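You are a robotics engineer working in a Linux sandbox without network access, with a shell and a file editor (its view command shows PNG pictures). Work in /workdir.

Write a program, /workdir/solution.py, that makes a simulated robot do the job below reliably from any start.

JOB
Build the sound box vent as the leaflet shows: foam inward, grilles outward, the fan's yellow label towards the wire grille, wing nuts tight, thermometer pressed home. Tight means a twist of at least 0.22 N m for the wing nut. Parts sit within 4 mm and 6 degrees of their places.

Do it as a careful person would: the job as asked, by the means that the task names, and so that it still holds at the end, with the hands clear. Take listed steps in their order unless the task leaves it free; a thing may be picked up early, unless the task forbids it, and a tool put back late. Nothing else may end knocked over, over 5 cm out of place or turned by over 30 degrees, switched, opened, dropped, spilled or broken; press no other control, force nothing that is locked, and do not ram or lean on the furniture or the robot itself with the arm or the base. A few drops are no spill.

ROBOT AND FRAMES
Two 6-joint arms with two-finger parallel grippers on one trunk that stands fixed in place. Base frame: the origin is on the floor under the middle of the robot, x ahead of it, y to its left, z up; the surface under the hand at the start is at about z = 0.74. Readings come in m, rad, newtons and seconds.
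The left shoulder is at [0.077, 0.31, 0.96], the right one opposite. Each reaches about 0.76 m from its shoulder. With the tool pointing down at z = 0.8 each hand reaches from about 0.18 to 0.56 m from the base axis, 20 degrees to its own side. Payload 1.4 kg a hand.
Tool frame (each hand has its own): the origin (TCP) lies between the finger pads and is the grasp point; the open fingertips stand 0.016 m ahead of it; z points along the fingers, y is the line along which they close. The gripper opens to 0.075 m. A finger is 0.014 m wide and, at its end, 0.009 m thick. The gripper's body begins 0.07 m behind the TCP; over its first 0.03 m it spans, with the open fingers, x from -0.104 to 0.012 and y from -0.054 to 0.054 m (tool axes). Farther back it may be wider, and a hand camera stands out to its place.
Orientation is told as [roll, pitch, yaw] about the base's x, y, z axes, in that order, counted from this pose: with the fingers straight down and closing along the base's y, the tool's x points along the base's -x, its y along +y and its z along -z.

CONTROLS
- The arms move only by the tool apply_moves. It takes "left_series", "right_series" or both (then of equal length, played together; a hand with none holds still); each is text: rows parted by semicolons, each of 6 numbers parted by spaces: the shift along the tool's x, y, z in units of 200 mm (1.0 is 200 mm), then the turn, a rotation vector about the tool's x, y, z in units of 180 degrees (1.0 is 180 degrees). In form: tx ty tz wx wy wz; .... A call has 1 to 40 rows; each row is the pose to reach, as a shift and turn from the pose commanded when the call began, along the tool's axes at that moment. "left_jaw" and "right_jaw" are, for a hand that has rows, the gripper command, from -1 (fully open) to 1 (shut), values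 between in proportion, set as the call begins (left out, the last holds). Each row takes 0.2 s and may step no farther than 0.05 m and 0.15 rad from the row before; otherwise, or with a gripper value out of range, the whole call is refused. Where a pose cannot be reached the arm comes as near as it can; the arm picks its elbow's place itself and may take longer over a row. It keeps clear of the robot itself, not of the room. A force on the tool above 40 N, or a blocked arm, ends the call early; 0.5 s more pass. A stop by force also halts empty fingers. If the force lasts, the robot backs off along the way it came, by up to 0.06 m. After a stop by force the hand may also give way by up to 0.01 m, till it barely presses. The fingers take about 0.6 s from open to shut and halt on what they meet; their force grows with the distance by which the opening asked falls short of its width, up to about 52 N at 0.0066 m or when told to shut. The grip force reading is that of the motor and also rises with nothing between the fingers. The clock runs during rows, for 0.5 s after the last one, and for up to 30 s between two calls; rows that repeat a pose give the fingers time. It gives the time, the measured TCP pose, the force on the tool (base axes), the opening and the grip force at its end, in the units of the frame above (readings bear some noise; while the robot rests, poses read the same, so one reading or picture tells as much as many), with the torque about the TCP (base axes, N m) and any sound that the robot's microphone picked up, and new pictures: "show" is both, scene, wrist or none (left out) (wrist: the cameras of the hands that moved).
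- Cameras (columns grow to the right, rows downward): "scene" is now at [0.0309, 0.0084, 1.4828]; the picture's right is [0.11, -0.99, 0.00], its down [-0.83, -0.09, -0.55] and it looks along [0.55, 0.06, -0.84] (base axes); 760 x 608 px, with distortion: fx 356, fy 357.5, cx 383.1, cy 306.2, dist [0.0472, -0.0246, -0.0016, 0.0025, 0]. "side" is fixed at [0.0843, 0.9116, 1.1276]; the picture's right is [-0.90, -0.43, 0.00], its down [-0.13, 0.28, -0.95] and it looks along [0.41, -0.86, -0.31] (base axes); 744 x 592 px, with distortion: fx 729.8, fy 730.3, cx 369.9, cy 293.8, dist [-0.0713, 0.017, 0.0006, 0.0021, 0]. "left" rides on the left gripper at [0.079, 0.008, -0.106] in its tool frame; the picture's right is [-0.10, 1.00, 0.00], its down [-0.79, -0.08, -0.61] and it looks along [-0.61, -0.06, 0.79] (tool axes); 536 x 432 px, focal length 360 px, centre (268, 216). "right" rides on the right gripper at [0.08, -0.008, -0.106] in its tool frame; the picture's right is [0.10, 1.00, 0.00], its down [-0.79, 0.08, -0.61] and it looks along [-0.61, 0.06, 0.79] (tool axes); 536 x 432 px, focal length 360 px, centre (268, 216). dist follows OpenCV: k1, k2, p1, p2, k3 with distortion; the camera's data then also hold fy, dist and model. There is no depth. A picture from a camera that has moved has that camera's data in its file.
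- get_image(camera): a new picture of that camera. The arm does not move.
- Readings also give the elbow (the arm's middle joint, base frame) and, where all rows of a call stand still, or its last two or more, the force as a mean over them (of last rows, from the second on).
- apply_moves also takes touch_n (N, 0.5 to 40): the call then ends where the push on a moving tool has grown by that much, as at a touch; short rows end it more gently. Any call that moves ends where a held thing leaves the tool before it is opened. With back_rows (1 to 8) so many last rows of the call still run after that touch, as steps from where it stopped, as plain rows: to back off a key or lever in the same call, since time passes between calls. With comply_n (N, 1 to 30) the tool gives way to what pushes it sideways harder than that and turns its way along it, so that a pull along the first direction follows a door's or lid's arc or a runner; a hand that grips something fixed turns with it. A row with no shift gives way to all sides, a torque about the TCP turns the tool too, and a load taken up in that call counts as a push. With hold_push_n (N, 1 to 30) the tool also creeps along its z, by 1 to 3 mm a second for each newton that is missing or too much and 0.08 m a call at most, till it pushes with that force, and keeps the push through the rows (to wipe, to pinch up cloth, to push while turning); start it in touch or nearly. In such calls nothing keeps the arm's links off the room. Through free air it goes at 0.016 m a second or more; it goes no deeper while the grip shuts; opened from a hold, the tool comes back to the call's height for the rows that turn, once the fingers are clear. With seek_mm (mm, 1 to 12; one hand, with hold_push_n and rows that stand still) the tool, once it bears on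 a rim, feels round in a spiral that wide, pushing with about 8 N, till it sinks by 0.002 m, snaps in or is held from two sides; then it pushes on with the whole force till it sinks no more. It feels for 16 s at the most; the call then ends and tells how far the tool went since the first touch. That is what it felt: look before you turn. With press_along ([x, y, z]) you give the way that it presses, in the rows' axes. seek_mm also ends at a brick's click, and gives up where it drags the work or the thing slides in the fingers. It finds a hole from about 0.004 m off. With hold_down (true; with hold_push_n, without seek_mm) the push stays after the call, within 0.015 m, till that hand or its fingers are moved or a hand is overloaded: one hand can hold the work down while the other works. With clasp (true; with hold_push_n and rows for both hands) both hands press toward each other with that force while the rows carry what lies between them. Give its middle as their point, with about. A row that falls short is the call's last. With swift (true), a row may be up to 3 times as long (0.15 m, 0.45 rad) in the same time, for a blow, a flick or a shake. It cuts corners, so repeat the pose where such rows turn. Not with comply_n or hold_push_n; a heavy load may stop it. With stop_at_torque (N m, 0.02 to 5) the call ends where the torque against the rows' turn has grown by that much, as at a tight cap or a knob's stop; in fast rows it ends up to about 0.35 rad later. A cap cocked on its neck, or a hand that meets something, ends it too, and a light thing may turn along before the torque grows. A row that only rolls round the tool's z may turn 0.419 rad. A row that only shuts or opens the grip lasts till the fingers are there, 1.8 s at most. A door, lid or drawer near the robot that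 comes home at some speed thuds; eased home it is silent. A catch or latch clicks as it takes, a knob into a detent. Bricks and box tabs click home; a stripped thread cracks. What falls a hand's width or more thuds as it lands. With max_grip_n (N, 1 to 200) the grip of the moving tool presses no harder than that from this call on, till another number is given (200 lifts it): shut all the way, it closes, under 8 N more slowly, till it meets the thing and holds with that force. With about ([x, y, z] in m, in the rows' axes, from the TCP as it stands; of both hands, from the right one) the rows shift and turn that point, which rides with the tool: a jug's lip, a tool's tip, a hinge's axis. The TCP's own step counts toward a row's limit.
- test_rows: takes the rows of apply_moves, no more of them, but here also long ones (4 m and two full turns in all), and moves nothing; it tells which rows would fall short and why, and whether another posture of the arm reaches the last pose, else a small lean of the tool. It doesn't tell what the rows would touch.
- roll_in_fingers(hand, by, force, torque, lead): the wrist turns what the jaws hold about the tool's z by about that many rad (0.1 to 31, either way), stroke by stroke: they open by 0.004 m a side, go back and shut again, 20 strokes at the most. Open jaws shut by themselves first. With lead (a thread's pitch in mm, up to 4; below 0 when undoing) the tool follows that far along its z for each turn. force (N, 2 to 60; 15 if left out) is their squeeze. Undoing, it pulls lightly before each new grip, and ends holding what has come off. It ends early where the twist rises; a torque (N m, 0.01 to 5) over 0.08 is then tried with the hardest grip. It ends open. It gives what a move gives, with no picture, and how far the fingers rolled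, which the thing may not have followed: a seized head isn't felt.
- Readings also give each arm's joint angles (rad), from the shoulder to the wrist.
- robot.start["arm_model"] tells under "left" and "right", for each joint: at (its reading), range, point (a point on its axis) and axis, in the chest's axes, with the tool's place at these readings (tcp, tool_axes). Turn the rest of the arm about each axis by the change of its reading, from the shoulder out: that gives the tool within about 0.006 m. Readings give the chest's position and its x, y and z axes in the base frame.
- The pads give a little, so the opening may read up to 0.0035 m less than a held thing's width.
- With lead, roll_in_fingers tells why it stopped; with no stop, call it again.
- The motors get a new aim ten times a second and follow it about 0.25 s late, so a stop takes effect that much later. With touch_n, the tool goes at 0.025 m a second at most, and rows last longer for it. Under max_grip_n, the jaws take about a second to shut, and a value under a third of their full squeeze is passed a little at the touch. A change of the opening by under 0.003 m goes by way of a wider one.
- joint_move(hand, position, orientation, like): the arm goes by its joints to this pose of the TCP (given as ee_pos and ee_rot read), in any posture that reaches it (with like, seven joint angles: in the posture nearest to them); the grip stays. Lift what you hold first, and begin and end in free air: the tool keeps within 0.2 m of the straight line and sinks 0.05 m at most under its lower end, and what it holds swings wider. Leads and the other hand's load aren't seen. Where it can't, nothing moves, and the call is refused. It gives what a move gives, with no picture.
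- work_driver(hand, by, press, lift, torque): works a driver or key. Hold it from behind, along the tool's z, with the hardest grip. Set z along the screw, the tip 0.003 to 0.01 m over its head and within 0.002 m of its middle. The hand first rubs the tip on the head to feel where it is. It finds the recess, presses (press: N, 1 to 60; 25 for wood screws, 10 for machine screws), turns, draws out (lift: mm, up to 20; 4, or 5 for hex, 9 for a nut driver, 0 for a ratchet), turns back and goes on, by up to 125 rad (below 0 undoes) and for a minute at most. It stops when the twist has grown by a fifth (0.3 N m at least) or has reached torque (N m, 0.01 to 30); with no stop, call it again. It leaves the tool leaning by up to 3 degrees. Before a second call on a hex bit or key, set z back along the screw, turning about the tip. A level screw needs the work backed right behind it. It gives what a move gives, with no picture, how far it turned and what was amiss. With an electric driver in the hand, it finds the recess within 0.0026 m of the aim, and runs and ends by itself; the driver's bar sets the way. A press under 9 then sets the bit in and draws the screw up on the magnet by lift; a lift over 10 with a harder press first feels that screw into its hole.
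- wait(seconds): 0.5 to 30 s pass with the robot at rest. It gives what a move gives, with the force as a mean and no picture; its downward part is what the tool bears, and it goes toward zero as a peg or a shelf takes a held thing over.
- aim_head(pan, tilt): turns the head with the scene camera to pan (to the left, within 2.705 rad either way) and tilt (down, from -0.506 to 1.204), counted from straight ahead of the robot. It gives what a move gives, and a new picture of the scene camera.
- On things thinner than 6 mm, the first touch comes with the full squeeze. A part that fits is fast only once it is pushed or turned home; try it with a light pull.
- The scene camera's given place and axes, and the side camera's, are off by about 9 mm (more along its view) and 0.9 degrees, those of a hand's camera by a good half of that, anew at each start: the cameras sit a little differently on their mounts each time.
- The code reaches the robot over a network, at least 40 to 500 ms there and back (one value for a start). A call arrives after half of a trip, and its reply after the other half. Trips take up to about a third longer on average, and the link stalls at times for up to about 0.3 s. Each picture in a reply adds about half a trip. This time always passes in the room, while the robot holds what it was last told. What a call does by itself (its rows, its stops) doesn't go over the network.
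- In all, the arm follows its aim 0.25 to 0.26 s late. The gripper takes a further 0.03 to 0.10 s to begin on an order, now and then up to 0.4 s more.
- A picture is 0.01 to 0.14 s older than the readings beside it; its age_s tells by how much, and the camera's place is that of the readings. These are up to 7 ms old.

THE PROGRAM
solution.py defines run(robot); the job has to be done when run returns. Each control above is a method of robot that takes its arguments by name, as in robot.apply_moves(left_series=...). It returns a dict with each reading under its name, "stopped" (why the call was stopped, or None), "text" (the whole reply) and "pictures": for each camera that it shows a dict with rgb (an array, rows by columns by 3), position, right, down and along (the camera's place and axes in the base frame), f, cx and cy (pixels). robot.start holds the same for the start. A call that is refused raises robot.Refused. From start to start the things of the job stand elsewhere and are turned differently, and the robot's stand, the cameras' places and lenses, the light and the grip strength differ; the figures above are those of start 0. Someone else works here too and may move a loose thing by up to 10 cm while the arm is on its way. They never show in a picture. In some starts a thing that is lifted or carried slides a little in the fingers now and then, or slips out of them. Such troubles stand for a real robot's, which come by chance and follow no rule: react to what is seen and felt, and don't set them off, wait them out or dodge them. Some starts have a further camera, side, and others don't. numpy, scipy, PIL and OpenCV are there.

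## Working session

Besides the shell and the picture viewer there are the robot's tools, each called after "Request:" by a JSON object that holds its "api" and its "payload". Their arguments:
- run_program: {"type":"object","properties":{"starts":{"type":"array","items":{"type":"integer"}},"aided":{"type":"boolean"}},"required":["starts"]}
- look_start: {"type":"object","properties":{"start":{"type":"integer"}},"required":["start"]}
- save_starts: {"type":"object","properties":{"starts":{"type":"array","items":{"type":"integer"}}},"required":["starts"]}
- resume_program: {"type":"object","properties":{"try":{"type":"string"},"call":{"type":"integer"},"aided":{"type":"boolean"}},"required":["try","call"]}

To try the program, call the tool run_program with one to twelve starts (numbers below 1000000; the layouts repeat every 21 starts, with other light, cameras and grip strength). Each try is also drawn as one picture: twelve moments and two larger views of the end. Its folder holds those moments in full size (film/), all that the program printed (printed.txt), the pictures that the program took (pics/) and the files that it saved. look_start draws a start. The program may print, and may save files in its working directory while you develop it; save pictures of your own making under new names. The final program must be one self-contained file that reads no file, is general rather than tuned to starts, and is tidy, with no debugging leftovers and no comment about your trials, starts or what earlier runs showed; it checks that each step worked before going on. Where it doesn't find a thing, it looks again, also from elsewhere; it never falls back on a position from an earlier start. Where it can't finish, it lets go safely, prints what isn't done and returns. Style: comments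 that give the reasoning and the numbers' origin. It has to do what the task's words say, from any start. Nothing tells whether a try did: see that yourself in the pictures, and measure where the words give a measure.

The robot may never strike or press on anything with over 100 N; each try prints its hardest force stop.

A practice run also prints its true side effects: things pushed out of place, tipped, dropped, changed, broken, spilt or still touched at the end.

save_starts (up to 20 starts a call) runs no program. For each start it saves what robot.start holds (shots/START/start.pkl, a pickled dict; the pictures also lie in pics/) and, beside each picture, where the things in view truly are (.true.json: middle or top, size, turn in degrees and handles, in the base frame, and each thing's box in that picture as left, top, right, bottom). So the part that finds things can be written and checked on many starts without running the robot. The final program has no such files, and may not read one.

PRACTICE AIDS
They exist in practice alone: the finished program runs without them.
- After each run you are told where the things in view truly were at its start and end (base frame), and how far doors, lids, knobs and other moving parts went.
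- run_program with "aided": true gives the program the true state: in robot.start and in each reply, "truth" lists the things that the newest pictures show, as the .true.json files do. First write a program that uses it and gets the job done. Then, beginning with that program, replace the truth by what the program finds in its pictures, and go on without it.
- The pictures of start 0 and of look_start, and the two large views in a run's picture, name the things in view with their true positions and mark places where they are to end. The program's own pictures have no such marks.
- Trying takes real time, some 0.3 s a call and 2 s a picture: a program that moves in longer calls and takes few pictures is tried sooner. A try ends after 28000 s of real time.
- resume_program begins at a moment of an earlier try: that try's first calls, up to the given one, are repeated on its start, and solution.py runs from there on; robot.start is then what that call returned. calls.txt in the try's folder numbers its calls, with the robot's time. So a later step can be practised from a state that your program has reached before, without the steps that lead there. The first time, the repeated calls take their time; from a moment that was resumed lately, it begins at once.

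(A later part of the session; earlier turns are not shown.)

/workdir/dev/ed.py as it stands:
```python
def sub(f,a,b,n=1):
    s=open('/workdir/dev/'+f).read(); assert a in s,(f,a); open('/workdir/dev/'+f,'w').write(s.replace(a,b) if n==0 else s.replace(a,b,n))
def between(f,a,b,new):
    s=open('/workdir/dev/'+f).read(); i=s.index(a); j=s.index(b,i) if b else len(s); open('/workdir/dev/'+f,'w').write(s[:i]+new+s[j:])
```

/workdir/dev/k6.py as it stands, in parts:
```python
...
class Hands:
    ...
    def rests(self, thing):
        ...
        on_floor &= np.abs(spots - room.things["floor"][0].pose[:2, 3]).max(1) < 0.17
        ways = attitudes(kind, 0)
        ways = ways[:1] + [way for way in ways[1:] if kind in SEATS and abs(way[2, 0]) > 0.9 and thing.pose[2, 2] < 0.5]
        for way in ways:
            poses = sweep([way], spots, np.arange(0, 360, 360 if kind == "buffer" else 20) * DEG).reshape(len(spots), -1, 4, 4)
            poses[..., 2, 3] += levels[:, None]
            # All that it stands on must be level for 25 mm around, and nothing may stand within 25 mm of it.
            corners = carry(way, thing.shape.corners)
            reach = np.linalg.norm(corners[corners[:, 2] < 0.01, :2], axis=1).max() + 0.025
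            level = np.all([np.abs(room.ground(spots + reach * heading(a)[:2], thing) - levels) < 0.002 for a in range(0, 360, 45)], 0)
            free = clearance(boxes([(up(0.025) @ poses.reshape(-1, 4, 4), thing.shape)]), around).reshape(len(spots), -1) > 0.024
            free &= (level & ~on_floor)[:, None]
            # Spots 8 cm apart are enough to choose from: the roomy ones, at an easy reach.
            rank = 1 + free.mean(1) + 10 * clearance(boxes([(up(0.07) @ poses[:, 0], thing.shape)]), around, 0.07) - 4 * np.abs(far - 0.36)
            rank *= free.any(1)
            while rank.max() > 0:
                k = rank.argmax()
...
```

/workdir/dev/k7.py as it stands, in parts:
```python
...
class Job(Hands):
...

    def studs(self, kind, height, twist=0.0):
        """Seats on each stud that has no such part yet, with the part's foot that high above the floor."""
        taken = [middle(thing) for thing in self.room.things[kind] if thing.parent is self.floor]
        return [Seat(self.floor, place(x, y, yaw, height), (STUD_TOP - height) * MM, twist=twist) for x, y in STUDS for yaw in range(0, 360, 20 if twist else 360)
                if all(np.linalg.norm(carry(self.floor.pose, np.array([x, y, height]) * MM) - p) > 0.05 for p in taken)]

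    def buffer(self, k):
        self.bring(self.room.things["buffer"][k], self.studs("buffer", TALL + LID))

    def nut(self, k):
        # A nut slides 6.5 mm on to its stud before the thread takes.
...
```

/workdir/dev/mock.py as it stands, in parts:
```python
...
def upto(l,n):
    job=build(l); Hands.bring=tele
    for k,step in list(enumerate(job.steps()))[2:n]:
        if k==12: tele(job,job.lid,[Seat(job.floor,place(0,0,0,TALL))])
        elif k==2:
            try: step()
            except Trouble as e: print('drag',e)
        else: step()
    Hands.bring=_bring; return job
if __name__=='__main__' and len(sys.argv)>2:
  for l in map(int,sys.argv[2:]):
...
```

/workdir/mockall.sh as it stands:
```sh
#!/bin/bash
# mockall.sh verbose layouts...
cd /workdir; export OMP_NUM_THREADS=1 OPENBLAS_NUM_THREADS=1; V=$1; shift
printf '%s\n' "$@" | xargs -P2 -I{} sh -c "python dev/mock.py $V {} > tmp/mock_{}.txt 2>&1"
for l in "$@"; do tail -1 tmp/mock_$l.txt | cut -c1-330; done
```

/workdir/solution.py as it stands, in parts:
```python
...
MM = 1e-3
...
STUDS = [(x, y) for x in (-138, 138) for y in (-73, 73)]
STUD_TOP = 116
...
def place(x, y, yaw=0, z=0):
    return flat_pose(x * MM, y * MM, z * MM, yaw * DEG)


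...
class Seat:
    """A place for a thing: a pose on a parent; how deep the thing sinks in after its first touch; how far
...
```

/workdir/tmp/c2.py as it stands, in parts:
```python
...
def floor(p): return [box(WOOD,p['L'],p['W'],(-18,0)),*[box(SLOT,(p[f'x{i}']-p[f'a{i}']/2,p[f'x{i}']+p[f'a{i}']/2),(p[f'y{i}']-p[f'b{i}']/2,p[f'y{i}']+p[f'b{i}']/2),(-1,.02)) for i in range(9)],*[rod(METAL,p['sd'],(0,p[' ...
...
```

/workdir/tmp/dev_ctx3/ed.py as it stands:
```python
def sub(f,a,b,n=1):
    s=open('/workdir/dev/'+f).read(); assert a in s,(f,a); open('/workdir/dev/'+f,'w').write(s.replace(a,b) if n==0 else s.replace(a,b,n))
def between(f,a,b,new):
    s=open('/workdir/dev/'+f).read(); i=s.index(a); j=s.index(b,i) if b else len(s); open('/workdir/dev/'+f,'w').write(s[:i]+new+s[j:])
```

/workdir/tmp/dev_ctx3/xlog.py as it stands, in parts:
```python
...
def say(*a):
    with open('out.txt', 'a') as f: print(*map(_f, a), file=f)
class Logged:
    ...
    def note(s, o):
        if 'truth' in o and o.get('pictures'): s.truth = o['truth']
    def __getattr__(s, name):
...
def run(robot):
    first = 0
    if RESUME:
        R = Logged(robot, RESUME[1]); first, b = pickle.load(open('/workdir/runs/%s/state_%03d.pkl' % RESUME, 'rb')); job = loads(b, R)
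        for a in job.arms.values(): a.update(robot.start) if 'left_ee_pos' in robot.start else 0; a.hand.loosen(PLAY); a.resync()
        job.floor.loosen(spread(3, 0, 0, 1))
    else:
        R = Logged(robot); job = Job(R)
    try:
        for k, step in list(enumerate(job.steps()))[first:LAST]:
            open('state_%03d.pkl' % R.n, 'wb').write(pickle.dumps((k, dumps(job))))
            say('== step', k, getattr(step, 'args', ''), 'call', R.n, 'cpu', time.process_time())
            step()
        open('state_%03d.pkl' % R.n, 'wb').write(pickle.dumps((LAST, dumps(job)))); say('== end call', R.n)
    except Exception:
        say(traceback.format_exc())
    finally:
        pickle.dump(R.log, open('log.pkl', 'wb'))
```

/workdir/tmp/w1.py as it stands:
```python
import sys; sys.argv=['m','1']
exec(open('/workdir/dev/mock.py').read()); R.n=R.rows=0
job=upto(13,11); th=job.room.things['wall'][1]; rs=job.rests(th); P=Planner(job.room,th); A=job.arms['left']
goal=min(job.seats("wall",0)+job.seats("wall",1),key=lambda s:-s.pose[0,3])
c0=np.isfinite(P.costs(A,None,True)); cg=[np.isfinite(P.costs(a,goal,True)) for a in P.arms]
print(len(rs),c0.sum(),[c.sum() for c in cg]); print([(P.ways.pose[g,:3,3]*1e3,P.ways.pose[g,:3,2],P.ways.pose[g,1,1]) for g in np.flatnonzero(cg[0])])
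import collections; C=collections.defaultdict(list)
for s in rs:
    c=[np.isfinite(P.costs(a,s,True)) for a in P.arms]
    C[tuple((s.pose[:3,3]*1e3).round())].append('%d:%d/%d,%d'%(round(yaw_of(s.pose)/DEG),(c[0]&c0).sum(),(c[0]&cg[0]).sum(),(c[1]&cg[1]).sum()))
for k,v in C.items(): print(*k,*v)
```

```bash
cd /workdir; python - <<'E'
exec(open('/workdir/dev/ed.py').read())
sub('k6.py','corners[corners[:, 2] < 0.01, :2]','corners[corners[:, 2] < 0.005, :2]')
E
export OMP_NUM_THREADS=1 OPENBLAS_NUM_THREADS=1; python tmp/w1.py | cut -c1-250; time ./mockall.sh 1 $(seq 0 20)
```

```text
48 137 [np.int64(4), np.int64(17)]
[(array([24. ,  2.2, 75. ]), array([-0.53, -0.  , -0.85]), np.float64(-1.0)), (array([ 0. ,  2.2, 75. ]), array([-0.41, -0.  , -0.91]), np.float64(-1.0)), (array([12. ,  2.2, 75. ]), array([-0.41, -0.  , -0.91]), np.float64(-1.0)), (array([24. ,  2.2
449.0 288.0 758.0 0:137/0,0 180:0/4,0
449.0 343.0 758.0 0:137/0,0 180:0/4,0
430.0 -56.0 758.0 97:0/4,17 -83:4/0,0
420.0 275.0 767.0 0:128/0,0 20:130/0,0 40:137/0,0 60:123/0,0 80:121/4,0 100:95/4,0 120:19/4,0 140:0/4,0 160:0/4,0 180:0/4,0 -160:0/4,0 -140:0/4,0 -120:52/4,0 -100:112/4,0 -80:131/3,0 -60:137/0,0 -40:137/0,0 -20:134/0,0
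520.0 275.0 767.0 0:105/0,0 20:109/0,0 40:114/0,0 60:114/0,0 80:125/3,0 100:88/4,0 120:15/4,0 140:0/4,0 160:0/4,0 180:0/4,0 -160:0/4,0 -140:0/4,0 -120:47/4,0 -100:97/4,0 -80:135/2,0 -60:121/0,0 -40:110/0,0 -20:107/0,0
370.0 150.0 767.0 0:109/0,1 20:109/0,3 160:0/4,0 180:0/4,0 -160:0/4,0 -20:113/0,0
0 bafL bafL bafL fanR filL louL louR griL walL walL walL lidR bufR bufR bufR bufR bufL nutR nutR nutR nutL nutR nutL theR [(12, 'the lid cannot be drawn nearer')] calls 310 rows 3826 cpu 44
1 floL bafL bafL bafL fanR fanR filL louL louL griL walL walL walL lidL lidL bufR bufR bufR bufR bufL nutR nutR nutR nutL nutR nutL theR theR [] calls 350 rows 4096 cpu 52
2 bafR bafL bafL fanR filL louL louR griL griR walL walL walR lidR bufR bufR bufR bufR nutR nutR nutR nutR nutL theR theR [] calls 321 rows 3964 cpu 42
3 bafL bafL bafL fanR filL louL louL griL walL walL lidL bufR bufR bufR bufL bufR bufL nutR nutR nutR nutL nutR nutL theR [] calls 314 rows 3795 cpu 29
4 floL bafL bafL bafL fanR fanR filL louL louL griL walL walL walL lidL lidL bufR bufR bufR bufL bufR bufL nutR nutR nutR nutL nutR nutL theR theR [] calls 371 rows 4547 cpu 44
5 floR bafL bafL bafL fanR filL louL louR griL walL walL walL lidL lidL bufR bufR bufR bufR bufL nutR nutR nutR nutL nutR nutL theR theR [] calls 346 rows 4208 cpu 47
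6 floL bafL bafL bafL fanR filL louL louR griL walL walL walL bufR bufR bufR bufR bufL nutR nutR nutR nutL nutR nutL theR [(12, 'the lid cannot be drawn nearer')] calls 309 rows 3875 cpu 35
7 floR bafL bafL fanR filL louL louR griL walL walL walL lidR lidR bufR bufR bufR bufR bufR nutR nutR nutR nutR nutL theR [(3, 'no way for the baffle')] calls 310 rows 3802 cpu 32
8 floR bafL bafL fanR filL louL louR griL walL walL walL lidR lidR bufR bufR bufR bufR bufR nutR nutR nutR nutR nutL [(3, 'no way for the baffle'), (21, 'no way for the thermometer')] calls 293 rows 3609 cpu 42
9 bafL bafL fanR filL louL griL griR walL walL walR bufR bufR bufR bufR nutR nutR nutR nutR nutL theR [(4, 'no way for the baffle'), (12, 'the lid cannot be drawn nearer')] calls 267 rows 3254 cpu 33
10 floL bafL bafL bafL fanR filL louL louL griL walL walL lidL lidL bufR bufR bufR bufL bufR bufL nutR nutR nutR nutL nutR nutL theR theR [] calls 345 rows 4169 cpu 36
11 floL bafL bafL bafL fanR fanL fanL filL louL louL griL walL walL walL lidL lidL bufR bufR bufR bufR bufL nutR nutR nutR nutL nutR nutL theR theR [] calls 364 rows 4350 cpu 40
12 floR bafL bafL bafL filL louL louR griL walL walL walL bufR bufR bufR bufR nutR nutR nutR nutR nutL [(6, 'no way for the fan'), (12, 'the lid cannot be drawn nearer'), (21, 'no way for the thermometer')] calls 257 rows 3224 cpu 33
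13 bafL bafL bafL fanR filL louL louR griL griR walL walL walR lidR bufR bufR bufR bufR nutR nutR nutR nutR nutL theL theR [] calls 317 rows 3954 cpu 40
14 bafL bafL bafL fanR filL louL louR griL walL walL walL lidR lidR bufR bufR bufR bufR nutR nutR nutR nutR nutL theR [] calls 298 rows 3657 cpu 30
15 bafL bafL bafL fanR filL louL louR griL walL walL walL lidL lidL bufR bufR bufR bufR bufL nutR nutR nutR nutR nutL theR theR [] calls 323 rows 3951 cpu 41
16 floL bafL bafL bafL fanR filL louL louL griL walL walL walL lidL lidL bufR bufR bufR bufR bufL nutR nutR nutR nutL nutR nutL [(21, 'no way for the thermometer')] calls 311 rows 3707 cpu 40
17 bafL bafL bafL fanR fanL filL louL louR griL walL walL walL lidL lidL bufR bufR bufR bufR bufL nutR nutR nutR nutL nutR nutL theR [] calls 333 rows 4118 cpu 24
18 floR bafL bafL bafL fanR fanR filL louL louR griL griR walL walL walR lidR lidR bufR bufR bufR bufR bufR nutR nutR nutR nutR nutL theR theR [] calls 363 rows 4459 cpu 33
19 floL bafL bafL fanR fanL filL louL griL griL walL walL walL lidL lidL bufR bufR bufR bufR bufL nutR nutR nutR nutL nutR nutL [(3, 'no way for the baffle'), (21, 'no way for the thermometer')] calls 318 rows 3924 cpu 39
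20 floR bafL bafL bafL fanR fanR filL louL louR griL walL walL walR lidR lidR bufR bufR bufR bufR nutR nutR nutR nutR nutL [(21, 'no way for the thermometer')] calls 308 rows 3809 cpu 31
real	6m58.069s
user	12m4.125s
sys	0m45.858s
```

```bash
cd /workdir; cat > dev/e11.py <<'E'
_steps = Job.steps
Job.steps = lambda s: [_steps(s)[k] for k in (0, 1, 2, 10, 11, 12, 13, 14, 17, 18, 21)]
E
python - <<'E'
exec(open('/workdir/dev/ed.py').read())
between('k7.py','    def studs(self','    def buffer(','''    def studs(self, kind, height, twist=0.0):
        """Seats on each stud that waits for such a part, with the part's foot that high above the floor."""
        def bears(part, at):
            return any(thing.parent is self.floor and np.allclose(thing.T[:2, 3] / MM, at, atol=20) for thing in self.room.things[part])

        return [Seat(self.floor, place(*at, yaw, height), (STUD_TOP - height) * MM, twist=twist)
                for at in STUDS if not bears(kind, at) and (kind == "buffer" or bears("buffer", at))
                for yaw in range(0, 360, 20 if twist else 360)]

''')
sub('xlog.py','''            step()
''','''            try: step()
            except Trouble as e:
                say('== FAILED', k, e)
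                if any(a.held for a in job.arms.values()): raise
''')
sub('xlog.py',"'call', R.n, 'cpu', time.process_time())","'call', R.n, 'cpu', time.process_time(), 't', R.t)")
sub('xlog.py',"        if 'truth' in o and o.get('pictures')","        s.t = o.get('t', getattr(s, '__dict__').get('t', 0))\n        if 'truth' in o and o.get('pictures')")
E
./mk.sh; cat dev/e11.py >> solution.py
```

```text
(no output)
```

Request:
{"api": "run_program", "payload": {"starts": [45,55], "aided": true}}

```text
start 45: the program ran to its end; ended at 1927 s after 674 calls; force stops 0; side effects: sv thermometer is still touched; sv thermometer does not stay where it was left; picture: runs/020_start45/film.png
truly, at the start (base frame, m): vent floor middle [0.385, 0.1, 0.807], turned -90.0 degrees; side wall middle [0.479, 0.474, 0.797], turned 0.0 degrees; side wall middle [0.479, 0.419, 0.797], turned 0.0 degrees; foam baffle middle [0.374, 0.359, 0.797], turned 0.0 degrees; foam baffle middle [0.479, 0.359, 0.797], turned 0.0 degrees; foam baffle middle [0.371, 0.603, 0.788], turned 18.0 degrees; louvre panel middle [0.361, 0.301, 0.797], turned 0.0 degrees; wire grille panel middle [0.597, 0.3, 0.797], turned 0.0 degrees; blue dust filter middle [0.479, 0.302, 0.797], turned 0.0 degrees; cooling fan middle [0.439, -0.204, 0.818], turned -77.0 degrees; vent lid middle [0.59, 0.1, 0.755], turned -90.0 degrees; rubber buffer middle [0.321, -0.121, 0.782], turned -90.0 degrees; rubber buffer middle [0.321, -0.176, 0.782], turned -90.0 degrees; rubber buffer middle [0.32, -0.231, 0.782], turned -90.0 degrees; rubber buffer middle [0.32, -0.286, 0.782], turned -90.0 degrees; wing nut middle [0.381, -0.121, 0.787], turned 0.0 degrees
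truly, at the end (base frame, m): vent floor middle [0.334, 0.095, 0.807], turned -111.0 degrees; side wall middle [0.384, 0.076, 0.795], turned 69.0 degrees; side wall middle [0.284, 0.114, 0.795], turned -111.0 degrees; foam baffle middle [0.374, 0.361, 0.797], turned 0.0 degrees; foam baffle middle [0.479, 0.36, 0.797], turned 0.0 degrees; foam baffle middle [0.371, 0.603, 0.788], turned 18.0 degrees; louvre panel middle [0.361, 0.302, 0.797], turned 0.0 degrees; wire grille panel middle [0.596, 0.302, 0.797], turned 0.0 degrees; blue dust filter middle [0.479, 0.303, 0.797], turned 0.0 degrees; cooling fan middle [0.439, -0.204, 0.818], turned -77.0 degrees; vent lid middle [0.59, 0.1, 0.755], turned -90.0 degrees; rubber buffer middle [0.316, 0.25, 0.767], turned 94.0 degrees; rubber buffer middle [0.452, 0.198, 0.767], turned -125.0 degrees; rubber buffer middle [0.32, -0.231, 0.782], turned -90.0 degrees; rubber buffer middle [0.32, -0.286, 0.782], turned -90.0 degrees; wing nut middle [0.315, 0.25, 0.87], turned 71.0 degrees

start 55: the program ran to its end; ended at 333 s after 112 calls; force stops 0; side effects: sv side0 is still touched; picture: runs/020_start55/film.png
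truly, at the start (base frame, m): vent floor middle [0.374, -0.063, 0.807], turned -83.0 degrees; side wall middle [0.448, 0.345, 0.797], turned 0.0 degrees; side wall middle [0.448, 0.29, 0.797], turned 0.0 degrees; foam baffle middle [0.343, 0.229, 0.797], turned 0.0 degrees; foam baffle middle [0.448, 0.23, 0.797], turned 0.0 degrees; foam baffle middle [0.373, 0.434, 0.788], turned -8.0 degrees; louvre panel middle [0.331, 0.171, 0.797], turned 0.0 degrees; wire grille panel middle [0.567, 0.173, 0.797], turned 0.0 degrees; blue dust filter middle [0.449, 0.173, 0.797], turned 0.0 degrees; cooling fan middle [0.548, -0.375, 0.818], turned -6.0 degrees; vent lid middle [0.587, -0.055, 0.755], turned -92.0 degrees; rubber buffer middle [0.408, -0.318, 0.782], turned -96.0 degrees; rubber buffer middle [0.403, -0.373, 0.782], turned -96.0 degrees; rubber buffer middle [0.397, -0.428, 0.782], turned -96.0 degrees; rubber buffer middle [0.392, -0.482, 0.782], turned -96.0 degrees; wing nut middle [0.468, -0.324, 0.787], turned -6.0 degrees
truly, at the end (base frame, m): vent floor middle [0.374, -0.064, 0.807], turned -83.0 degrees; side wall middle [0.407, -0.077, 0.897], turned 36.0 degrees; side wall middle [0.321, -0.07, 0.795], turned -83.0 degrees; foam baffle middle [0.343, 0.229, 0.797], turned 0.0 degrees; foam baffle middle [0.449, 0.23, 0.797], turned 0.0 degrees; foam baffle middle [0.373, 0.434, 0.788], turned -8.0 degrees; louvre panel middle [0.331, 0.171, 0.797], turned 0.0 degrees; wire grille panel middle [0.567, 0.172, 0.797], turned 0.0 degrees; blue dust filter middle [0.449, 0.173, 0.797], turned 0.0 degrees; cooling fan middle [0.548, -0.375, 0.818], turned -6.0 degrees; vent lid middle [0.587, -0.055, 0.755], turned -92.0 degrees; rubber buffer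 middle [0.408, -0.318, 0.782], turned -96.0 degrees; rubber buffer middle [0.403, -0.373, 0.782], turned -96.0 degrees; rubber buffer middle [0.397, -0.428, 0.782], turned -96.0 degrees; rubber buffer middle [0.392, -0.482, 0.782], turned -96.0 degrees; wing nut middle [0.468, -0.324, 0.787], turned -6.0 degrees
```

```bash
cd /workdir; grep -v -E "@|glance|confirm|loosened" runs/020_start55/out.txt | cut -c1-150 | tail -n +11 | head -40; echo; grep -E "^==|TROUBLE" runs/020_start45/out.txt | cut -c1-120
```

```text
   find thermometer False 3.20 (0.77 520.66 256.91) (3.15 1.98 3.20 2.03 1.98 2.73) 53736 [354.2 -306.9 753.6] [-0.8 -0.0 0.5] -83.66
== step 1  call 4 cpu 38.00 t 5.40
== step 2  call 13 cpu 45.91 t 65.00
== step 3 (0) call 13 cpu 45.95 t 65.00
  plan wall ((left [0.0 2.2 75.0] [0.3 0.0 -1.0] 1)) 2.55 2 0
   width 0.0159 0.0164 grip off [-1.6 -0.4 -0.6] [0.0 -0.1 0.3]
   down 10.07 [-2.7 -0.4 10.2] [0.5 0.1 0.1] [0.9 -3.0 3.8]
   down 7.19 [-2.3 0.5 8.9] [0.1 1.7 0.1] [-0.2 -0.2 1.4]
   down 12.00 [2.0 4.6 11.2] [1.0 -0.8 0.3] [1.0 -3.4 2.7]
   down 5.64 [-3.3 -1.2 7.4] [0.2 1.7 0.1] [-0.6 0.1 1.8]
   down 10.59 [3.3 4.8 9.8] [1.0 -0.8 0.2] [1.1 -2.4 1.9]
  TROUBLE the wall does not go home 62
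  plan wall ((left [2.4 2.3 75.6] [0.3 -0.0 -1.0] 1)) 2.19 2 0
   down 9.35 [-2.0 0.2 9.5] [0.4 0.1 0.3] [1.1 -2.6 2.5]
   down 4.26 [-3.6 0.7 6.1] [0.0 1.8 0.2] [-1.2 1.6 0.5]
   down 0.67 [-1.1 -0.2 0.9] [0.4 0.2 0.2] [2.1 -3.2 -0.5]
   lies [-0.1 0.1 -0.6] [0.1 0.5 -0.2]
   truth wall [321.0 -70.0 795.0] -83.00 0 belief off [7.8 2.7 1.2]
== step 4 (1) call 93 cpu 60.47 t 243.20
  TROUBLE no way to bring the wall 93
   find wall True 2.48 (0.73 42282.07 30632.69) (2.98 1.59 1.49 0.96) 10757 [452.7 349.4 797.1] [0.0 0.0 1.0] 0.87
   truth wall [448.0 345.0 797.0] 0 0 belief off [4.7 4.4 0.1]
  TROUBLE no way to bring the wall 96
   find rack False 2.99 (0.68 29941.27 13953.99) (3.49 0.89 0.17 -0.10) 1441 [455.1 263.7 749.1] [0.0 0.0 1.0] 0.84
   find tray False 2.81 (0.64 17704.73 8262.54) (3.31 2.63 1.71 1.67 1.92 2.83 1.97) 12577 [484.3 -406.1 758.6] [-0.0 0.0 1.0] -5.57
   find floor False 3.42 (0.80 24478.71 10903.60) (3.92 2.08 1.79 1.81 2.02) 10993 [381.4 -60.3 806.6] [-0.0 0.0 1.0] -82.85
   find lid False 3.70 (0.87 13109.66 5630.48) (4.20 3.93 1.51 2.14 4.11) 11425 [593.8 -51.0 754.1] [-0.0 0.0 1.0] -91.75
   find wall True 2.06 (0.60 39184.25 29307.03) (2.56 1.30 1.04 0.84) 10517 [452.2 349.3 797.1] [0.0 0.0 1.0] 0.85
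   truth wall [448.0 345.0 797.0] 0 0 belief off [4.2 4.3 0.1]
  meeting left [0.0 1.0 0.0 0.1 0.0 -1.0] [0.0 1.0 0.0 0.5 0.0 -0.8] [441.4 -100.0 903.1] 0.50 [-30.3 16.4 108.3 2.6 -4.9 72.3] [60.0 -0.7 133.7 13.7 
   width 0.0159 0.0164 grip off [1.0 0.1 -0.7] [0.0 0.1 -0.1]
   met 0.08834
  TROUBLE the hands do not find each other 112
== FAILED 4 the hands do not find each other
Traceback (most recent call last):
  File "solution.py", line 2066, in run
    try: step()
         ~~~~^^
  File "solution.py", line 1906, in wall
    self.bring(self.room.things["wall"][k], [near])

== step 0  call 0 cpu 1.18 t 0
== step 1  call 4 cpu 55.59 t 7.30
== step 2  call 13 cpu 65.16 t 70.40
== step 3 (0) call 13 cpu 65.20 t 70.40
== step 4 (1) call 50 cpu 73.09 t 151.60
  TROUBLE stopped in row 8 (left hand): the held thing left the tool; the commanded pose is now the measured one 60
  TROUBLE out of reach 66
  TROUBLE the wall does not go home 152
  TROUBLE the wall does not go home 194
== step 5  call 214 cpu 136.21 t 512.80
  TROUBLE out of reach 218
  TROUBLE no way to bring the lid 222
  TROUBLE no way to bring the lid 226
== FAILED 5 no way to bring the lid
== step 6 (0) call 226 cpu 155.36 t 567.60
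  TROUBLE the buffer is not where it was 257
  TROUBLE the buffer does not sit right 282
  TROUBLE the buffer does not sit right 305
  TROUBLE the buffer is not where it was 339
== step 7 (1) call 346 cpu 230.85 t 875.00
  TROUBLE the buffer does not go home 388
  TROUBLE the buffer is not where it was 411
  TROUBLE no way to bring the buffer 418
  TROUBLE the buffer is not where it was 424
  TROUBLE the buffer is not where it was 451
== FAILED 7 the buffer is not where it was
== step 8 (0) call 451 cpu 288.89 t 1180.20
  TROUBLE the nut does not show in the fingers 461
  TROUBLE the nut does not show in the fingers 464
  TROUBLE the nut does not show in the fingers 469
  TROUBLE the nut does not show in the fingers 472
  TROUBLE the nut does not show in the fingers 477
  TROUBLE the fingers have lost the nut 572
== step 9 (1) call 578 cpu 346.13 t 1505.20
  TROUBLE the nut is not where it was 581
  TROUBLE the nut is not where it was 587
  TROUBLE the nut is not where it was 595
  TROUBLE the nut is not where it was 602
  TROUBLE the nut is not where it was 610
  TROUBLE the nut is not where it was 617
  TROUBLE the nut is not where it was 625
== FAILED 9 the nut is not where it was
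== step 10  call 625 cpu 404.97 t 1756.30
  TROUBLE the thermometer does not show in the fingers 640
  TROUBLE the thermometer does not show in the fingers 653
  TROUBLE the thermometer does not show in the fingers 658
  TROUBLE the thermometer does not show in the fingers 661
  TROUBLE the thermometer does not show in the fingers 666
  TROUBLE the thermometer does not show in the fingers 669
  TROUBLE the thermometer does not show in the fingers 674
== FAILED 10 the thermometer does not show in the fingers
```

View /workdir/runs/020_start45/film.png

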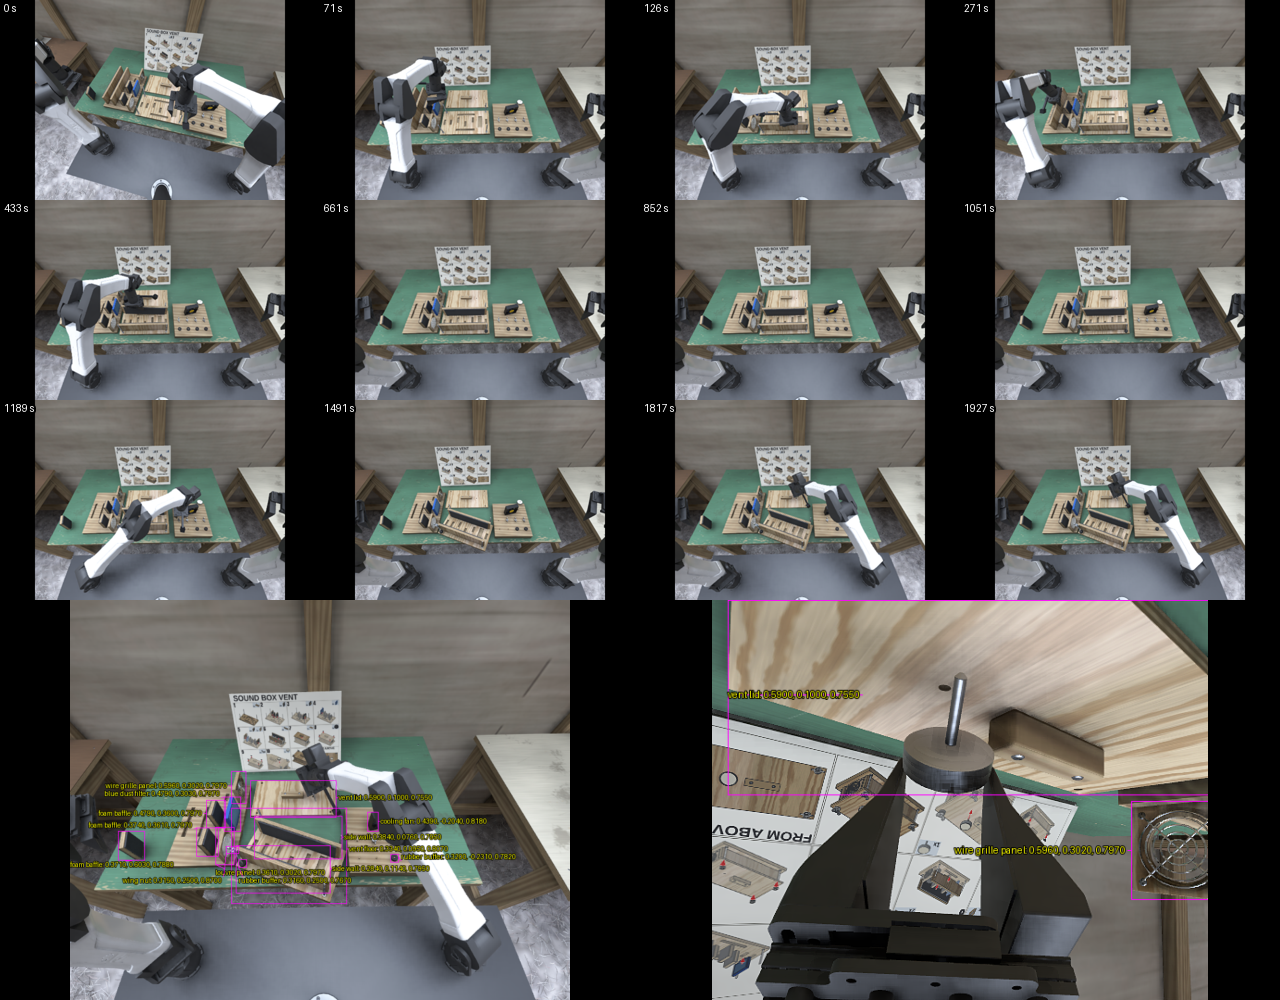

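```bash
cd /workdir; awk '/== step 3/,/== step 6/' runs/020_start45/out.txt | grep -v -E "@|glance|confirm|loosened"  | cut -c1-160 | head -75
```

```text
== step 3 (0) call 13 cpu 65.20 t 70.40
  plan wall ((left [0.0 2.2 75.0] [0.1 0.0 -1.0] 1)) 2.47 2 0
   width 0.0159 0.0164 grip off [-0.5 -0.5 0.7] [0.1 -0.1 -0.0]
   down 7.80 [-2.8 -1.0 8.2] [-0.0 0.4 -0.1] [0.8 0.0 4.2]
   down 3.25 [-3.7 0.1 5.4] [0.0 2.1 0.1] [0.6 -0.2 -0.8]
   down 1.14 [-0.5 0.6 1.2] [0.2 0.1 0.0] [2.3 -1.3 -0.1]
   lies [-0.1 0.0 -0.6] [-0.0 0.3 0.2]
   truth wall [331.0 100.0 795.0] -90.00 0 belief off [2.7 1.8 1.0]
== step 4 (1) call 50 cpu 73.09 t 151.60
  plan wall ((left [0.0 2.2 75.0] [0.1 0.0 -1.0] 2) (left [48.0 2.2 75.0] [0.1 0.0 -1.0] 1)) 5.53 4 0
   width 0.0162 0.0164 grip off [-2.2 -0.1 -0.6] [-0.1 -0.4 0.1]
   !! 60 stopped stopped in row 8 (left hand): the held thing left the tool; the commanded pose is now the measured one
  TROUBLE stopped in row 8 (left hand): the held thing left the tool; the commanded pose is now the measured one 60
   find wall False 2.24 (0.52 38127.30 18387.49) (2.54 1.40 1.75 1.46) 10661 [472.3 504.9 787.4] [-0.0 0.0 1.0] 0.24
   truth wall [478.0 481.0 797.0] 0 10 belief off [-5.7 23.9 -9.6]
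  plan wall ((left [12.0 2.2 75.0] [0.0 0.0 -1.0] 1)) 3.52 2 0
  TROUBLE out of reach 66
   find rack False 1.45 (0.38 20741.57 15492.11) (1.95 0.51 -0.44 0.61) 2545 [483.1 391.1 749.0] [-0.0 -0.0 1.0] 0.02874
   find tray False 1.22 (0.33 14024.72 10411.61) (1.72 1.25 1.06 0.99 1.26 1.49 1.20) 7777 [401.2 -202.4 758.9] [0.0 -0.0 1.0] -0.16
   find floor False 1.36 (0.33 19233.86 13389.98) (1.86 1.05 0.74 0.65 0.92) 7057 [389.0 102.3 806.4] [0.0 0.0 1.0] -89.68
   find lid False 1.53 (0.42 8711.95 6918.65) (2.03 1.78 0.91 1.11 1.99) 6769 [594.2 103.1 754.1] [-0.0 -0.0 1.0] -89.79
   find wall False 1.41 (0.27 52651.93 28261.87) (1.71 1.15 0.97 0.74) 14309 [478.1 503.6 788.0] [0.0 0.0 1.0] 0.83
   find wall False 1.60 (0.31 56803.18 28550.46) (2.10 0.79 1.31 0.76) 14837 [478.5 503.5 787.9] [0.0 -0.0 1.0] 1.33
   truth wall [478.0 481.0 797.0] 0 10 belief off [0.5 22.5 -9.1]
  plan wall ((left [0.0 2.2 75.0] [0.1 0.0 -1.0] 2) (left [60.0 2.2 75.0] [0.1 0.0 -1.0] 1)) 6.72 5 0
   width 0.016 0.0164 grip off [0.3 0.0 1.1] [0.0 0.1 0.2]
   down 11.52 [1.5 0.3 12.2] [0.3 -0.7 -0.0] [-3.4 -0.9 5.6]
   down 5.42 [1.9 1.5 7.3] [0.2 -1.8 0.1] [4.0 -0.2 3.8]
   !! 98 stopped stopped in row 2 (left hand): it sank and bears again, or is held from two sides; the commanded pose is now the measured one
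   down -0.79 [9.0 0.2 1.1] [0.2 -1.8 0.5] [-4.3 -0.4 0.0]
   lies [0.1 0.5 0.2] [-0.5 0.1 0.4]
   truth wall [479.0 420.0 797.0] 0 0 belief off [5.6 5.0 0.4]
  plan wall ((left [12.0 2.2 75.0] [0.0 0.0 -1.0] 1)) 3.51 2 0
   width 0.0161 0.0164 grip off [-0.9 -0.6 -0.2] [-0.0 -0.2 0.1]
   down 5.76 [-3.1 -1.8 7.1] [-0.3 1.3 0.1] [-3.5 2.6 1.3]
   down 4.19 [-5.2 0.6 6.4] [0.1 2.2 -0.2] [-0.9 0.6 1.9]
   !! 138 stopped stopped in row 2 (left hand): it sank and bears again, or is held from two sides; the commanded pose is now the measured one
   down 6.47 [-5.9 -1.6 9.4] [-0.5 2.8 -0.2] [-4.4 2.9 2.2]
   down 4.81 [-6.8 -1.3 8.2] [-0.3 3.3 0.5] [0.2 0.6 0.6]
   !! 149 stopped stopped in row 2 (left hand): it sank and bears again, or is held from two sides; the commanded pose is now the measured one
   down 5.69 [-7.9 -1.8 8.1] [-0.0 2.3 -0.3] [-4.5 3.1 1.9]
  TROUBLE the wall does not go home 152
  plan wall ((left [12.9 2.2 76.5] [0.0 0.0 -1.0] 1)) 3.03 2 0
   down 4.22 [-6.9 -1.0 6.5] [-0.1 2.2 -0.2] [-2.8 2.2 1.1]
   down 2.94 [-4.1 -0.4 5.0] [0.1 2.0 0.3] [0.0 0.5 2.0]
   !! 179 stopped stopped in row 2 (left hand): it sank and bears again, or is held from two sides; the commanded pose is now the measured one
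   down 7.28 [-2.9 -1.4 7.5] [-0.1 0.2 0.1] [-3.5 3.3 1.8]
   down 4.21 [-2.9 -0.5 6.1] [-0.0 1.8 0.6] [-0.3 -0.2 -0.4]
   down 4.79 [-7.9 -0.9 7.1] [-0.0 2.2 0.1] [-4.0 3.0 0.8]
  TROUBLE the wall does not go home 194
   find rack False 1.45 (0.37 22918.90 16047.70) (1.95 -0.43 0.39 -0.22) 2593 [484.8 392.8 749.0] [0.0 -0.0 1.0] 0.01855
   find tray False 1.30 (0.34 14132.91 10318.69) (1.80 1.34 1.07 1.02 1.28 1.50 1.21) 7345 [401.9 -202.2 759.1] [0.0 -0.0 1.0] -0.22
   find floor False 1.30 (0.32 18503.21 13242.38) (1.80 0.88 0.80 0.68 0.87) 7681 [391.1 105.3 806.6] [0.0 0.0 1.0] -89.86
   find lid False 1.52 (0.42 8770.59 6900.59) (2.02 1.77 0.89 0.85 1.98) 7153 [595.3 102.9 754.1] [-0.0 -0.0 1.0] -89.93
  plan wall ((left [13.0 2.2 76.5] [-0.0 0.0 -1.0] 1)) 2.65 2 0
   down 2.38 [-5.2 -2.1 4.1] [-0.3 1.6 -0.2] [-3.2 1.2 -0.8]
   lies [-0.1 -0.1 -1.1] [-0.0 0.3 0.1]
   truth wall [440.0 103.0 795.0] 90.00 0 belief off [5.8 1.8 0.4]
== step 5  call 214 cpu 136.21 t 512.80
   find lid False 2.88 (0.69 115837.54 54836.26) (3.38 3.16 2.14 1.83 3.37) 10417 [596.5 103.0 754.1] [-0.0 -0.0 1.0] -89.81
   truth lid [590.0 100.0 755.0] -90.00 0 belief off [6.5 3.0 -0.9]
  plan lid ((left [-3.0 0.0 28.0] [0.5 0.0 -0.8] 1)) 3.31 2 0
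  plan lid ((left [-3.0 0.0 28.0] [0.5 0.0 -0.8] 1)) 3.31 2 0
  TROUBLE out of reach 218
   find lid False 2.83 (0.67 146567.48 69921.69) (3.33 3.05 1.86 1.97 3.25) 9937 [597.2 102.6 754.1] [0.0 -0.0 1.0] -89.91
   truth lid [590.0 100.0 755.0] -90.00 0 belief off [7.2 2.6 -0.9]
  TROUBLE no way to bring the lid 222
   find rack False 1.43 (0.37 22432.36 16155.80) (1.93 -0.33 0.37 -0.13) 2545 [485.9 392.4 749.1] [0.0 -0.0 1.0] -0.02049
   find tray False 1.32 (0.34 14301.75 10262.27) (1.82 1.30 1.05 1.02 1.25 1.51 1.17) 7921 [403.1 -202.7 758.7] [0.0 -0.0 1.0] -0.26
   find floor False 1.34 (0.28 26483.18 16542.33) (1.84 1.44 1.11 0.90 1.65) 6481 [392.3 104.7 806.3] [0.0 0.0 1.0] -89.83
   find lid False 1.79 (0.50 8482.88 6402.34) (2.29 2.02 0.79 0.81 2.23) 6673 [596.8 102.4 754.1] [0.0 -0.0 1.0] -89.94
   find lid False 2.88 (0.70 120580.45 56848.94) (3.38 3.05 2.02 2.03 3.26) 10033 [597.6 102.9 754.2] [0.0 -0.0 1.0] -89.93
   truth lid [590.0 100.0 755.0] -90.00 0 belief off [7.6 2.9 -0.8]
  TROUBLE no way to bring the lid 226
== FAILED 5 no way to bring the lid
```

```bash
cd /workdir; awk '/== step 8/,/== step 9/' runs/020_start45/out.txt | grep -v -E "@|glance|loosened|find"  | cut -c1-150 | head -70; cat dev/see.py
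```

```text
== step 8 (0) call 451 cpu 288.89 t 1180.20
  plan nut ((left [-2.3 0.0 18.8] [0.3 0.0 -1.0] 9)) 4.28 2 0
   confirm nut 1 0.37 1299.71 0.72 [0.1 0.0 0.0] [-0.1 -0.0 0.1]
   confirm nut 4 0.38 1302.22 0.72 [-0.3 -0.0 0.5] [-0.5 -0.2 0.1]
   width 0.0132 0.014 grip off [0.9 -0.1 -0.2] [0.1 0.0 -0.0]
   confirm nut 1 0.46 1661.00 0.53 [1.2 0.1 0.8] [0.1 -0.8 -0.0]
   confirm nut 4 0.48 1637.01 0.53 [1.4 0.3 0.6] [0.2 -0.9 -0.6]
  TROUBLE the nut does not show in the fingers 461
  plan nut ((left [-3.2 0.0 18.7] [0.3 -0.0 -1.0] 9)) 2.42 2 0
   confirm nut 1 0.42 1656.58 0.49 [1.2 0.1 0.6] [0.1 -0.6 -0.0]
   confirm nut 4 0.45 1626.14 0.49 [1.8 0.2 0.2] [0.3 -0.8 -0.2]
  TROUBLE the nut does not show in the fingers 464
  plan nut ((left [-3.2 0.0 18.7] [0.3 0.0 -1.0] 9)) 2.42 2 0
   confirm nut 1 0.51 1655.80 0.60 [1.2 0.1 0.6] [0.1 -0.5 -0.0]
   confirm nut 4 0.52 1630.83 0.61 [1.6 0.2 0.3] [0.2 -0.6 -0.1]
  TROUBLE the nut does not show in the fingers 469
  plan nut ((left [-3.2 0.0 18.7] [0.3 -0.0 -1.0] 9)) 2.42 2 0
   confirm nut 1 0.50 1655.22 0.56 [1.2 0.2 0.6] [0.1 -0.4 -0.0]
   confirm nut 4 0.52 1630.88 0.56 [1.6 0.3 0.3] [0.5 -0.4 -0.3]
  TROUBLE the nut does not show in the fingers 472
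  plan nut ((left [-3.2 -0.0 18.7] [0.3 0.0 -1.0] 9)) 2.42 2 0
   confirm nut 1 0.50 1656.84 0.60 [1.1 0.1 0.6] [0.1 -0.3 -0.0]
   confirm nut 4 0.50 1644.96 0.60 [1.3 0.2 0.5] [0.2 -0.5 -0.1]
  TROUBLE the nut does not show in the fingers 477
  plan nut ((left [-3.2 0.0 18.7] [0.3 -0.0 -1.0] 9)) 2.42 2 0
   confirm nut 1 0.53 1660.24 0.65 [1.2 0.1 0.7] [0.1 -1.0 -0.0]
   confirm nut 4 0.55 1647.31 0.65 [1.5 0.3 0.6] [0.4 -1.3 -0.2]
   down -0.02519 [-0.2 -1.2 -0.0] [-0.3 -0.0 -0.1] [-0.2 0.1 5.5]
   stroke 12 1288.40 [2.3 -0.3 1.0] [-1.2 0.4 -2.9] [-2.2 0.7 -1.9] [-7.0 5.0 4.0] 13.20
   stroke 10 1292.40 [-0.6 -0.2 -0.6] [0.9 -0.0 3.5] [-2.8 0.3 -0.7] [-6.0 -2.0 -2.0] 56.10
   stroke 12 1297.10 [1.1 -0.4 -2.6] [-0.7 0.7 -3.4] [-1.7 1.5 0.3] [-3.0 7.0 2.0] 13.20
   stroke 10 1301.40 [0.5 -0.7 0.0] [0.9 0.1 3.8] [-1.6 1.6 -1.5] [-4.0 -4.0 1.0] 55.90
   stroke 12 1306.10 [2.3 -0.5 -2.7] [-0.6 1.0 -3.3] [-1.8 1.1 1.9] [2.0 -2.0 5.0] 13.40
   stroke 10 1310.10 [-1.2 -1.8 0.0] [0.8 0.1 3.5] [-1.4 0.7 -0.9] [-3.0 -1.0 -4.0] 55.90
   stroke 12 1314.80 [1.8 -0.6 -2.7] [-0.5 0.7 -3.1] [-1.4 0.1 1.2] [5.0 -1.0 5.0] 13.20
   stroke 10 1319.00 [-1.0 -1.3 -0.3] [0.4 0.0 1.8] [-1.9 1.0 -0.5] [-4.0 -4.0 0.0] 56.60
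   stroke 12 1323.60 [1.6 -0.3 -2.3] [-0.5 0.7 -3.4] [-2.3 0.6 -0.1] [1.0 3.0 2.0] 13.10
   stroke 10 1327.70 [0.2 -1.9 -1.1] [1.0 0.2 3.6] [-2.0 1.0 -1.3] [-1.0 2.0 -1.0] 56.40
   stroke 12 1332.30 [2.2 -0.2 -2.9] [-0.6 1.1 -3.4] [-1.8 1.2 1.6] [-1.0 -2.0 5.0] 13.10
   stroke 10 1336.50 [-0.3 -1.2 -0.0] [0.9 0.1 3.4] [-2.8 2.0 -0.6] [-4.0 0.0 1.0] 56.40
   stroke 12 1341.10 [2.4 -0.2 -3.2] [-0.3 0.9 -3.2] [-2.2 0.0 1.3] [3.0 -7.0 2.0] 12.70
   stroke 10 1345.40 [-0.2 -0.9 -0.6] [1.0 0.1 3.5] [-1.4 1.1 -1.2] [-3.0 0.0 -4.0] 55.90
   stroke 24 1352.60 [1.7 -0.4 -2.6] [-0.3 0.5 -1.7] [-2.1 1.3 0.4] [-8.0 -13.0 8.0] 12.60
   stroke 10 1356.90 [-0.4 -0.1 0.3] [1.1 0.1 3.6] [-2.6 1.4 -1.2] [-3.0 -1.0 -1.0] 56.10
   stroke 24 1364.20 [1.3 -0.5 -3.1] [-0.4 0.4 -1.7] [-1.1 0.7 0.6] [2.0 10.0 4.0] 12.50
   stroke 10 1368.20 [-1.0 -2.0 -0.2] [0.8 -0.0 3.5] [-1.7 1.2 -0.5] [-3.0 -2.0 1.0] 55.70
   stroke 24 1375.50 [1.2 -0.5 -2.4] [-0.3 0.5 -1.9] [-3.1 1.2 0.4] [-4.0 -13.0 7.0] 12.60
   stroke 10 1379.80 [-0.1 -2.0 -0.3] [0.9 0.1 3.7] [-1.5 0.3 -0.5] [-3.0 4.0 0.0] 56.30
   stroke 24 1387.10 [1.7 -0.5 -2.7] [-0.4 0.7 -1.7] [-2.9 1.5 0.4] [-4.0 -19.0 6.0] 12.20
   stroke 10 1391.10 [-0.2 -0.8 -0.3] [0.9 -0.0 3.6] [-2.9 0.7 -1.5] [-4.0 -4.0 -2.0] 56.00
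   stroke 24 1398.30 [1.7 -0.8 -2.8] [-0.0 0.6 -1.9] [-4.4 0.7 0.3] [1.0 -29.0 8.0] 12.40
   stroke 10 1402.40 [-0.3 -0.9 -0.5] [0.8 0.2 3.5] [-1.8 0.9 0.1] [-4.0 -1.0 -2.0] 55.70
   !! 533 stopped stopped in row 4 (left hand): the torque grew by the amount asked; the commanded pose is now the measured one
   stroke 24 1405.80 [-7.4 -1.7 -0.1] [-41.5 -2.0 -157.8] [-0.2 0.1 2.8] [4.0 12.0 -22.0] 12.70
   stroke 10 1410.10 [-0.7 -0.3 0.1] [-0.7 0.1 -1.8] [-2.3 0.9 -0.9] [-2.0 1.0 0.0] 55.70
   !! 537 stopped stopped in row 6 (left hand): the torque grew by the amount asked; the commanded pose is now the measured one
   stroke 24 1413.80 [-8.0 -2.1 0.3] [-40.6 -2.0 -155.9] [-0.3 0.7 0.9] [-2.0 11.0 -30.0] 12.60
   stroke 10 1418.40 [-0.2 -1.3 0.0] [-0.3 0.2 -1.9] [-1.6 0.1 -0.3] [0.0 -1.0 -6.0] 55.70
   !! 541 stopped stopped in row 6 (left hand): the torque grew by the amount asked; the commanded pose is now the measured one
   stroke 24 1422.40 [-8.3 -2.6 1.1] [-39.9 -2.0 -153.4] [-1.0 1.1 1.9] [4.0 15.0 -19.0] 12.90
   stroke 10 1426.50 [-0.9 -1.5 0.0] [-0.3 0.0 -1.2] [-2.3 0.7 -0.1] [-3.0 -2.0 0.0] 56.10
   !! 545 stopped stopped in row 7 (left hand): the torque grew by the amount asked; the commanded pose is now the measured one
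   stroke 24 1430.40 [-7.7 -3.2 0.6] [-39.4 -1.7 -150.7] [0.1 1.4 2.4] [0.0 10.0 -26.0] 12.70
   stroke 10 1434.50 [-0.3 -0.8 0.4] [-0.9 -0.0 -1.7] [-1.4 1.1 -0.9] [-5.0 -2.0 -4.0] 55.80
   !! 549 stopped stopped in row 7 (left hand): the torque grew by the amount asked; the commanded pose is now the measured one
   stroke 24 1438.30 [-7.7 -4.6 0.7] [-38.3 -1.4 -148.5] [-1.3 0.9 0.9] [11.0 7.0 -32.0] 12.30
   stroke 10 1442.50 [-0.8 -1.0 -0.3] [-1.0 0.2 -2.4] [-1.5 0.7 -0.6] [-6.0 -2.0 1.0] 56.40
   !! 553 stopped stopped in row 8 (left hand): the torque grew by the amount asked; the commanded pose is now the measured one
   stroke 24 1446.30 [-7.1 -4.8 -0.2] [-37.0 -0.9 -142.7] [-0.1 1.9 1.2] [7.0 10.0 -33.0] 12.20
   stroke 10 1450.60 [-0.3 -0.3 0.5] [-1.1 0.0 -2.9] [-1.9 0.8 -0.8] [0.0 -2.0 -3.0] 56.00
# see.py run scale cols n[:x0,y0,x1,y1] ...  overlays of snapshots
exec(open('/workdir/dev/lib.py').read())
ims=[];sc=float(sys.argv[2])
for a in sys.argv[4:]:
    p=a.split(':'); r=sys.argv[1]
    if '/' in p[0]: r,p[0]=p[0].split('/')
    job,pic,arm=load_snap(r,int(p[0])); im=draw(job.world,pic,job.room.at_rest()+(arm.fingers if arm else []),sc)
    if arm: im=flip(im)
    if len(p)>1: x0,y0,x1,y1=[int(int(v)*sc) for v in p[1].split(',')]; im=im[y0:y1,x0:x1].copy()
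    cv2.putText(im,p[0],(4,16),0,.6,(0,0,255),2); ims.append(im)
sheet(ims,int(sys.argv[3]),'/workdir/tmp/a.png')
```

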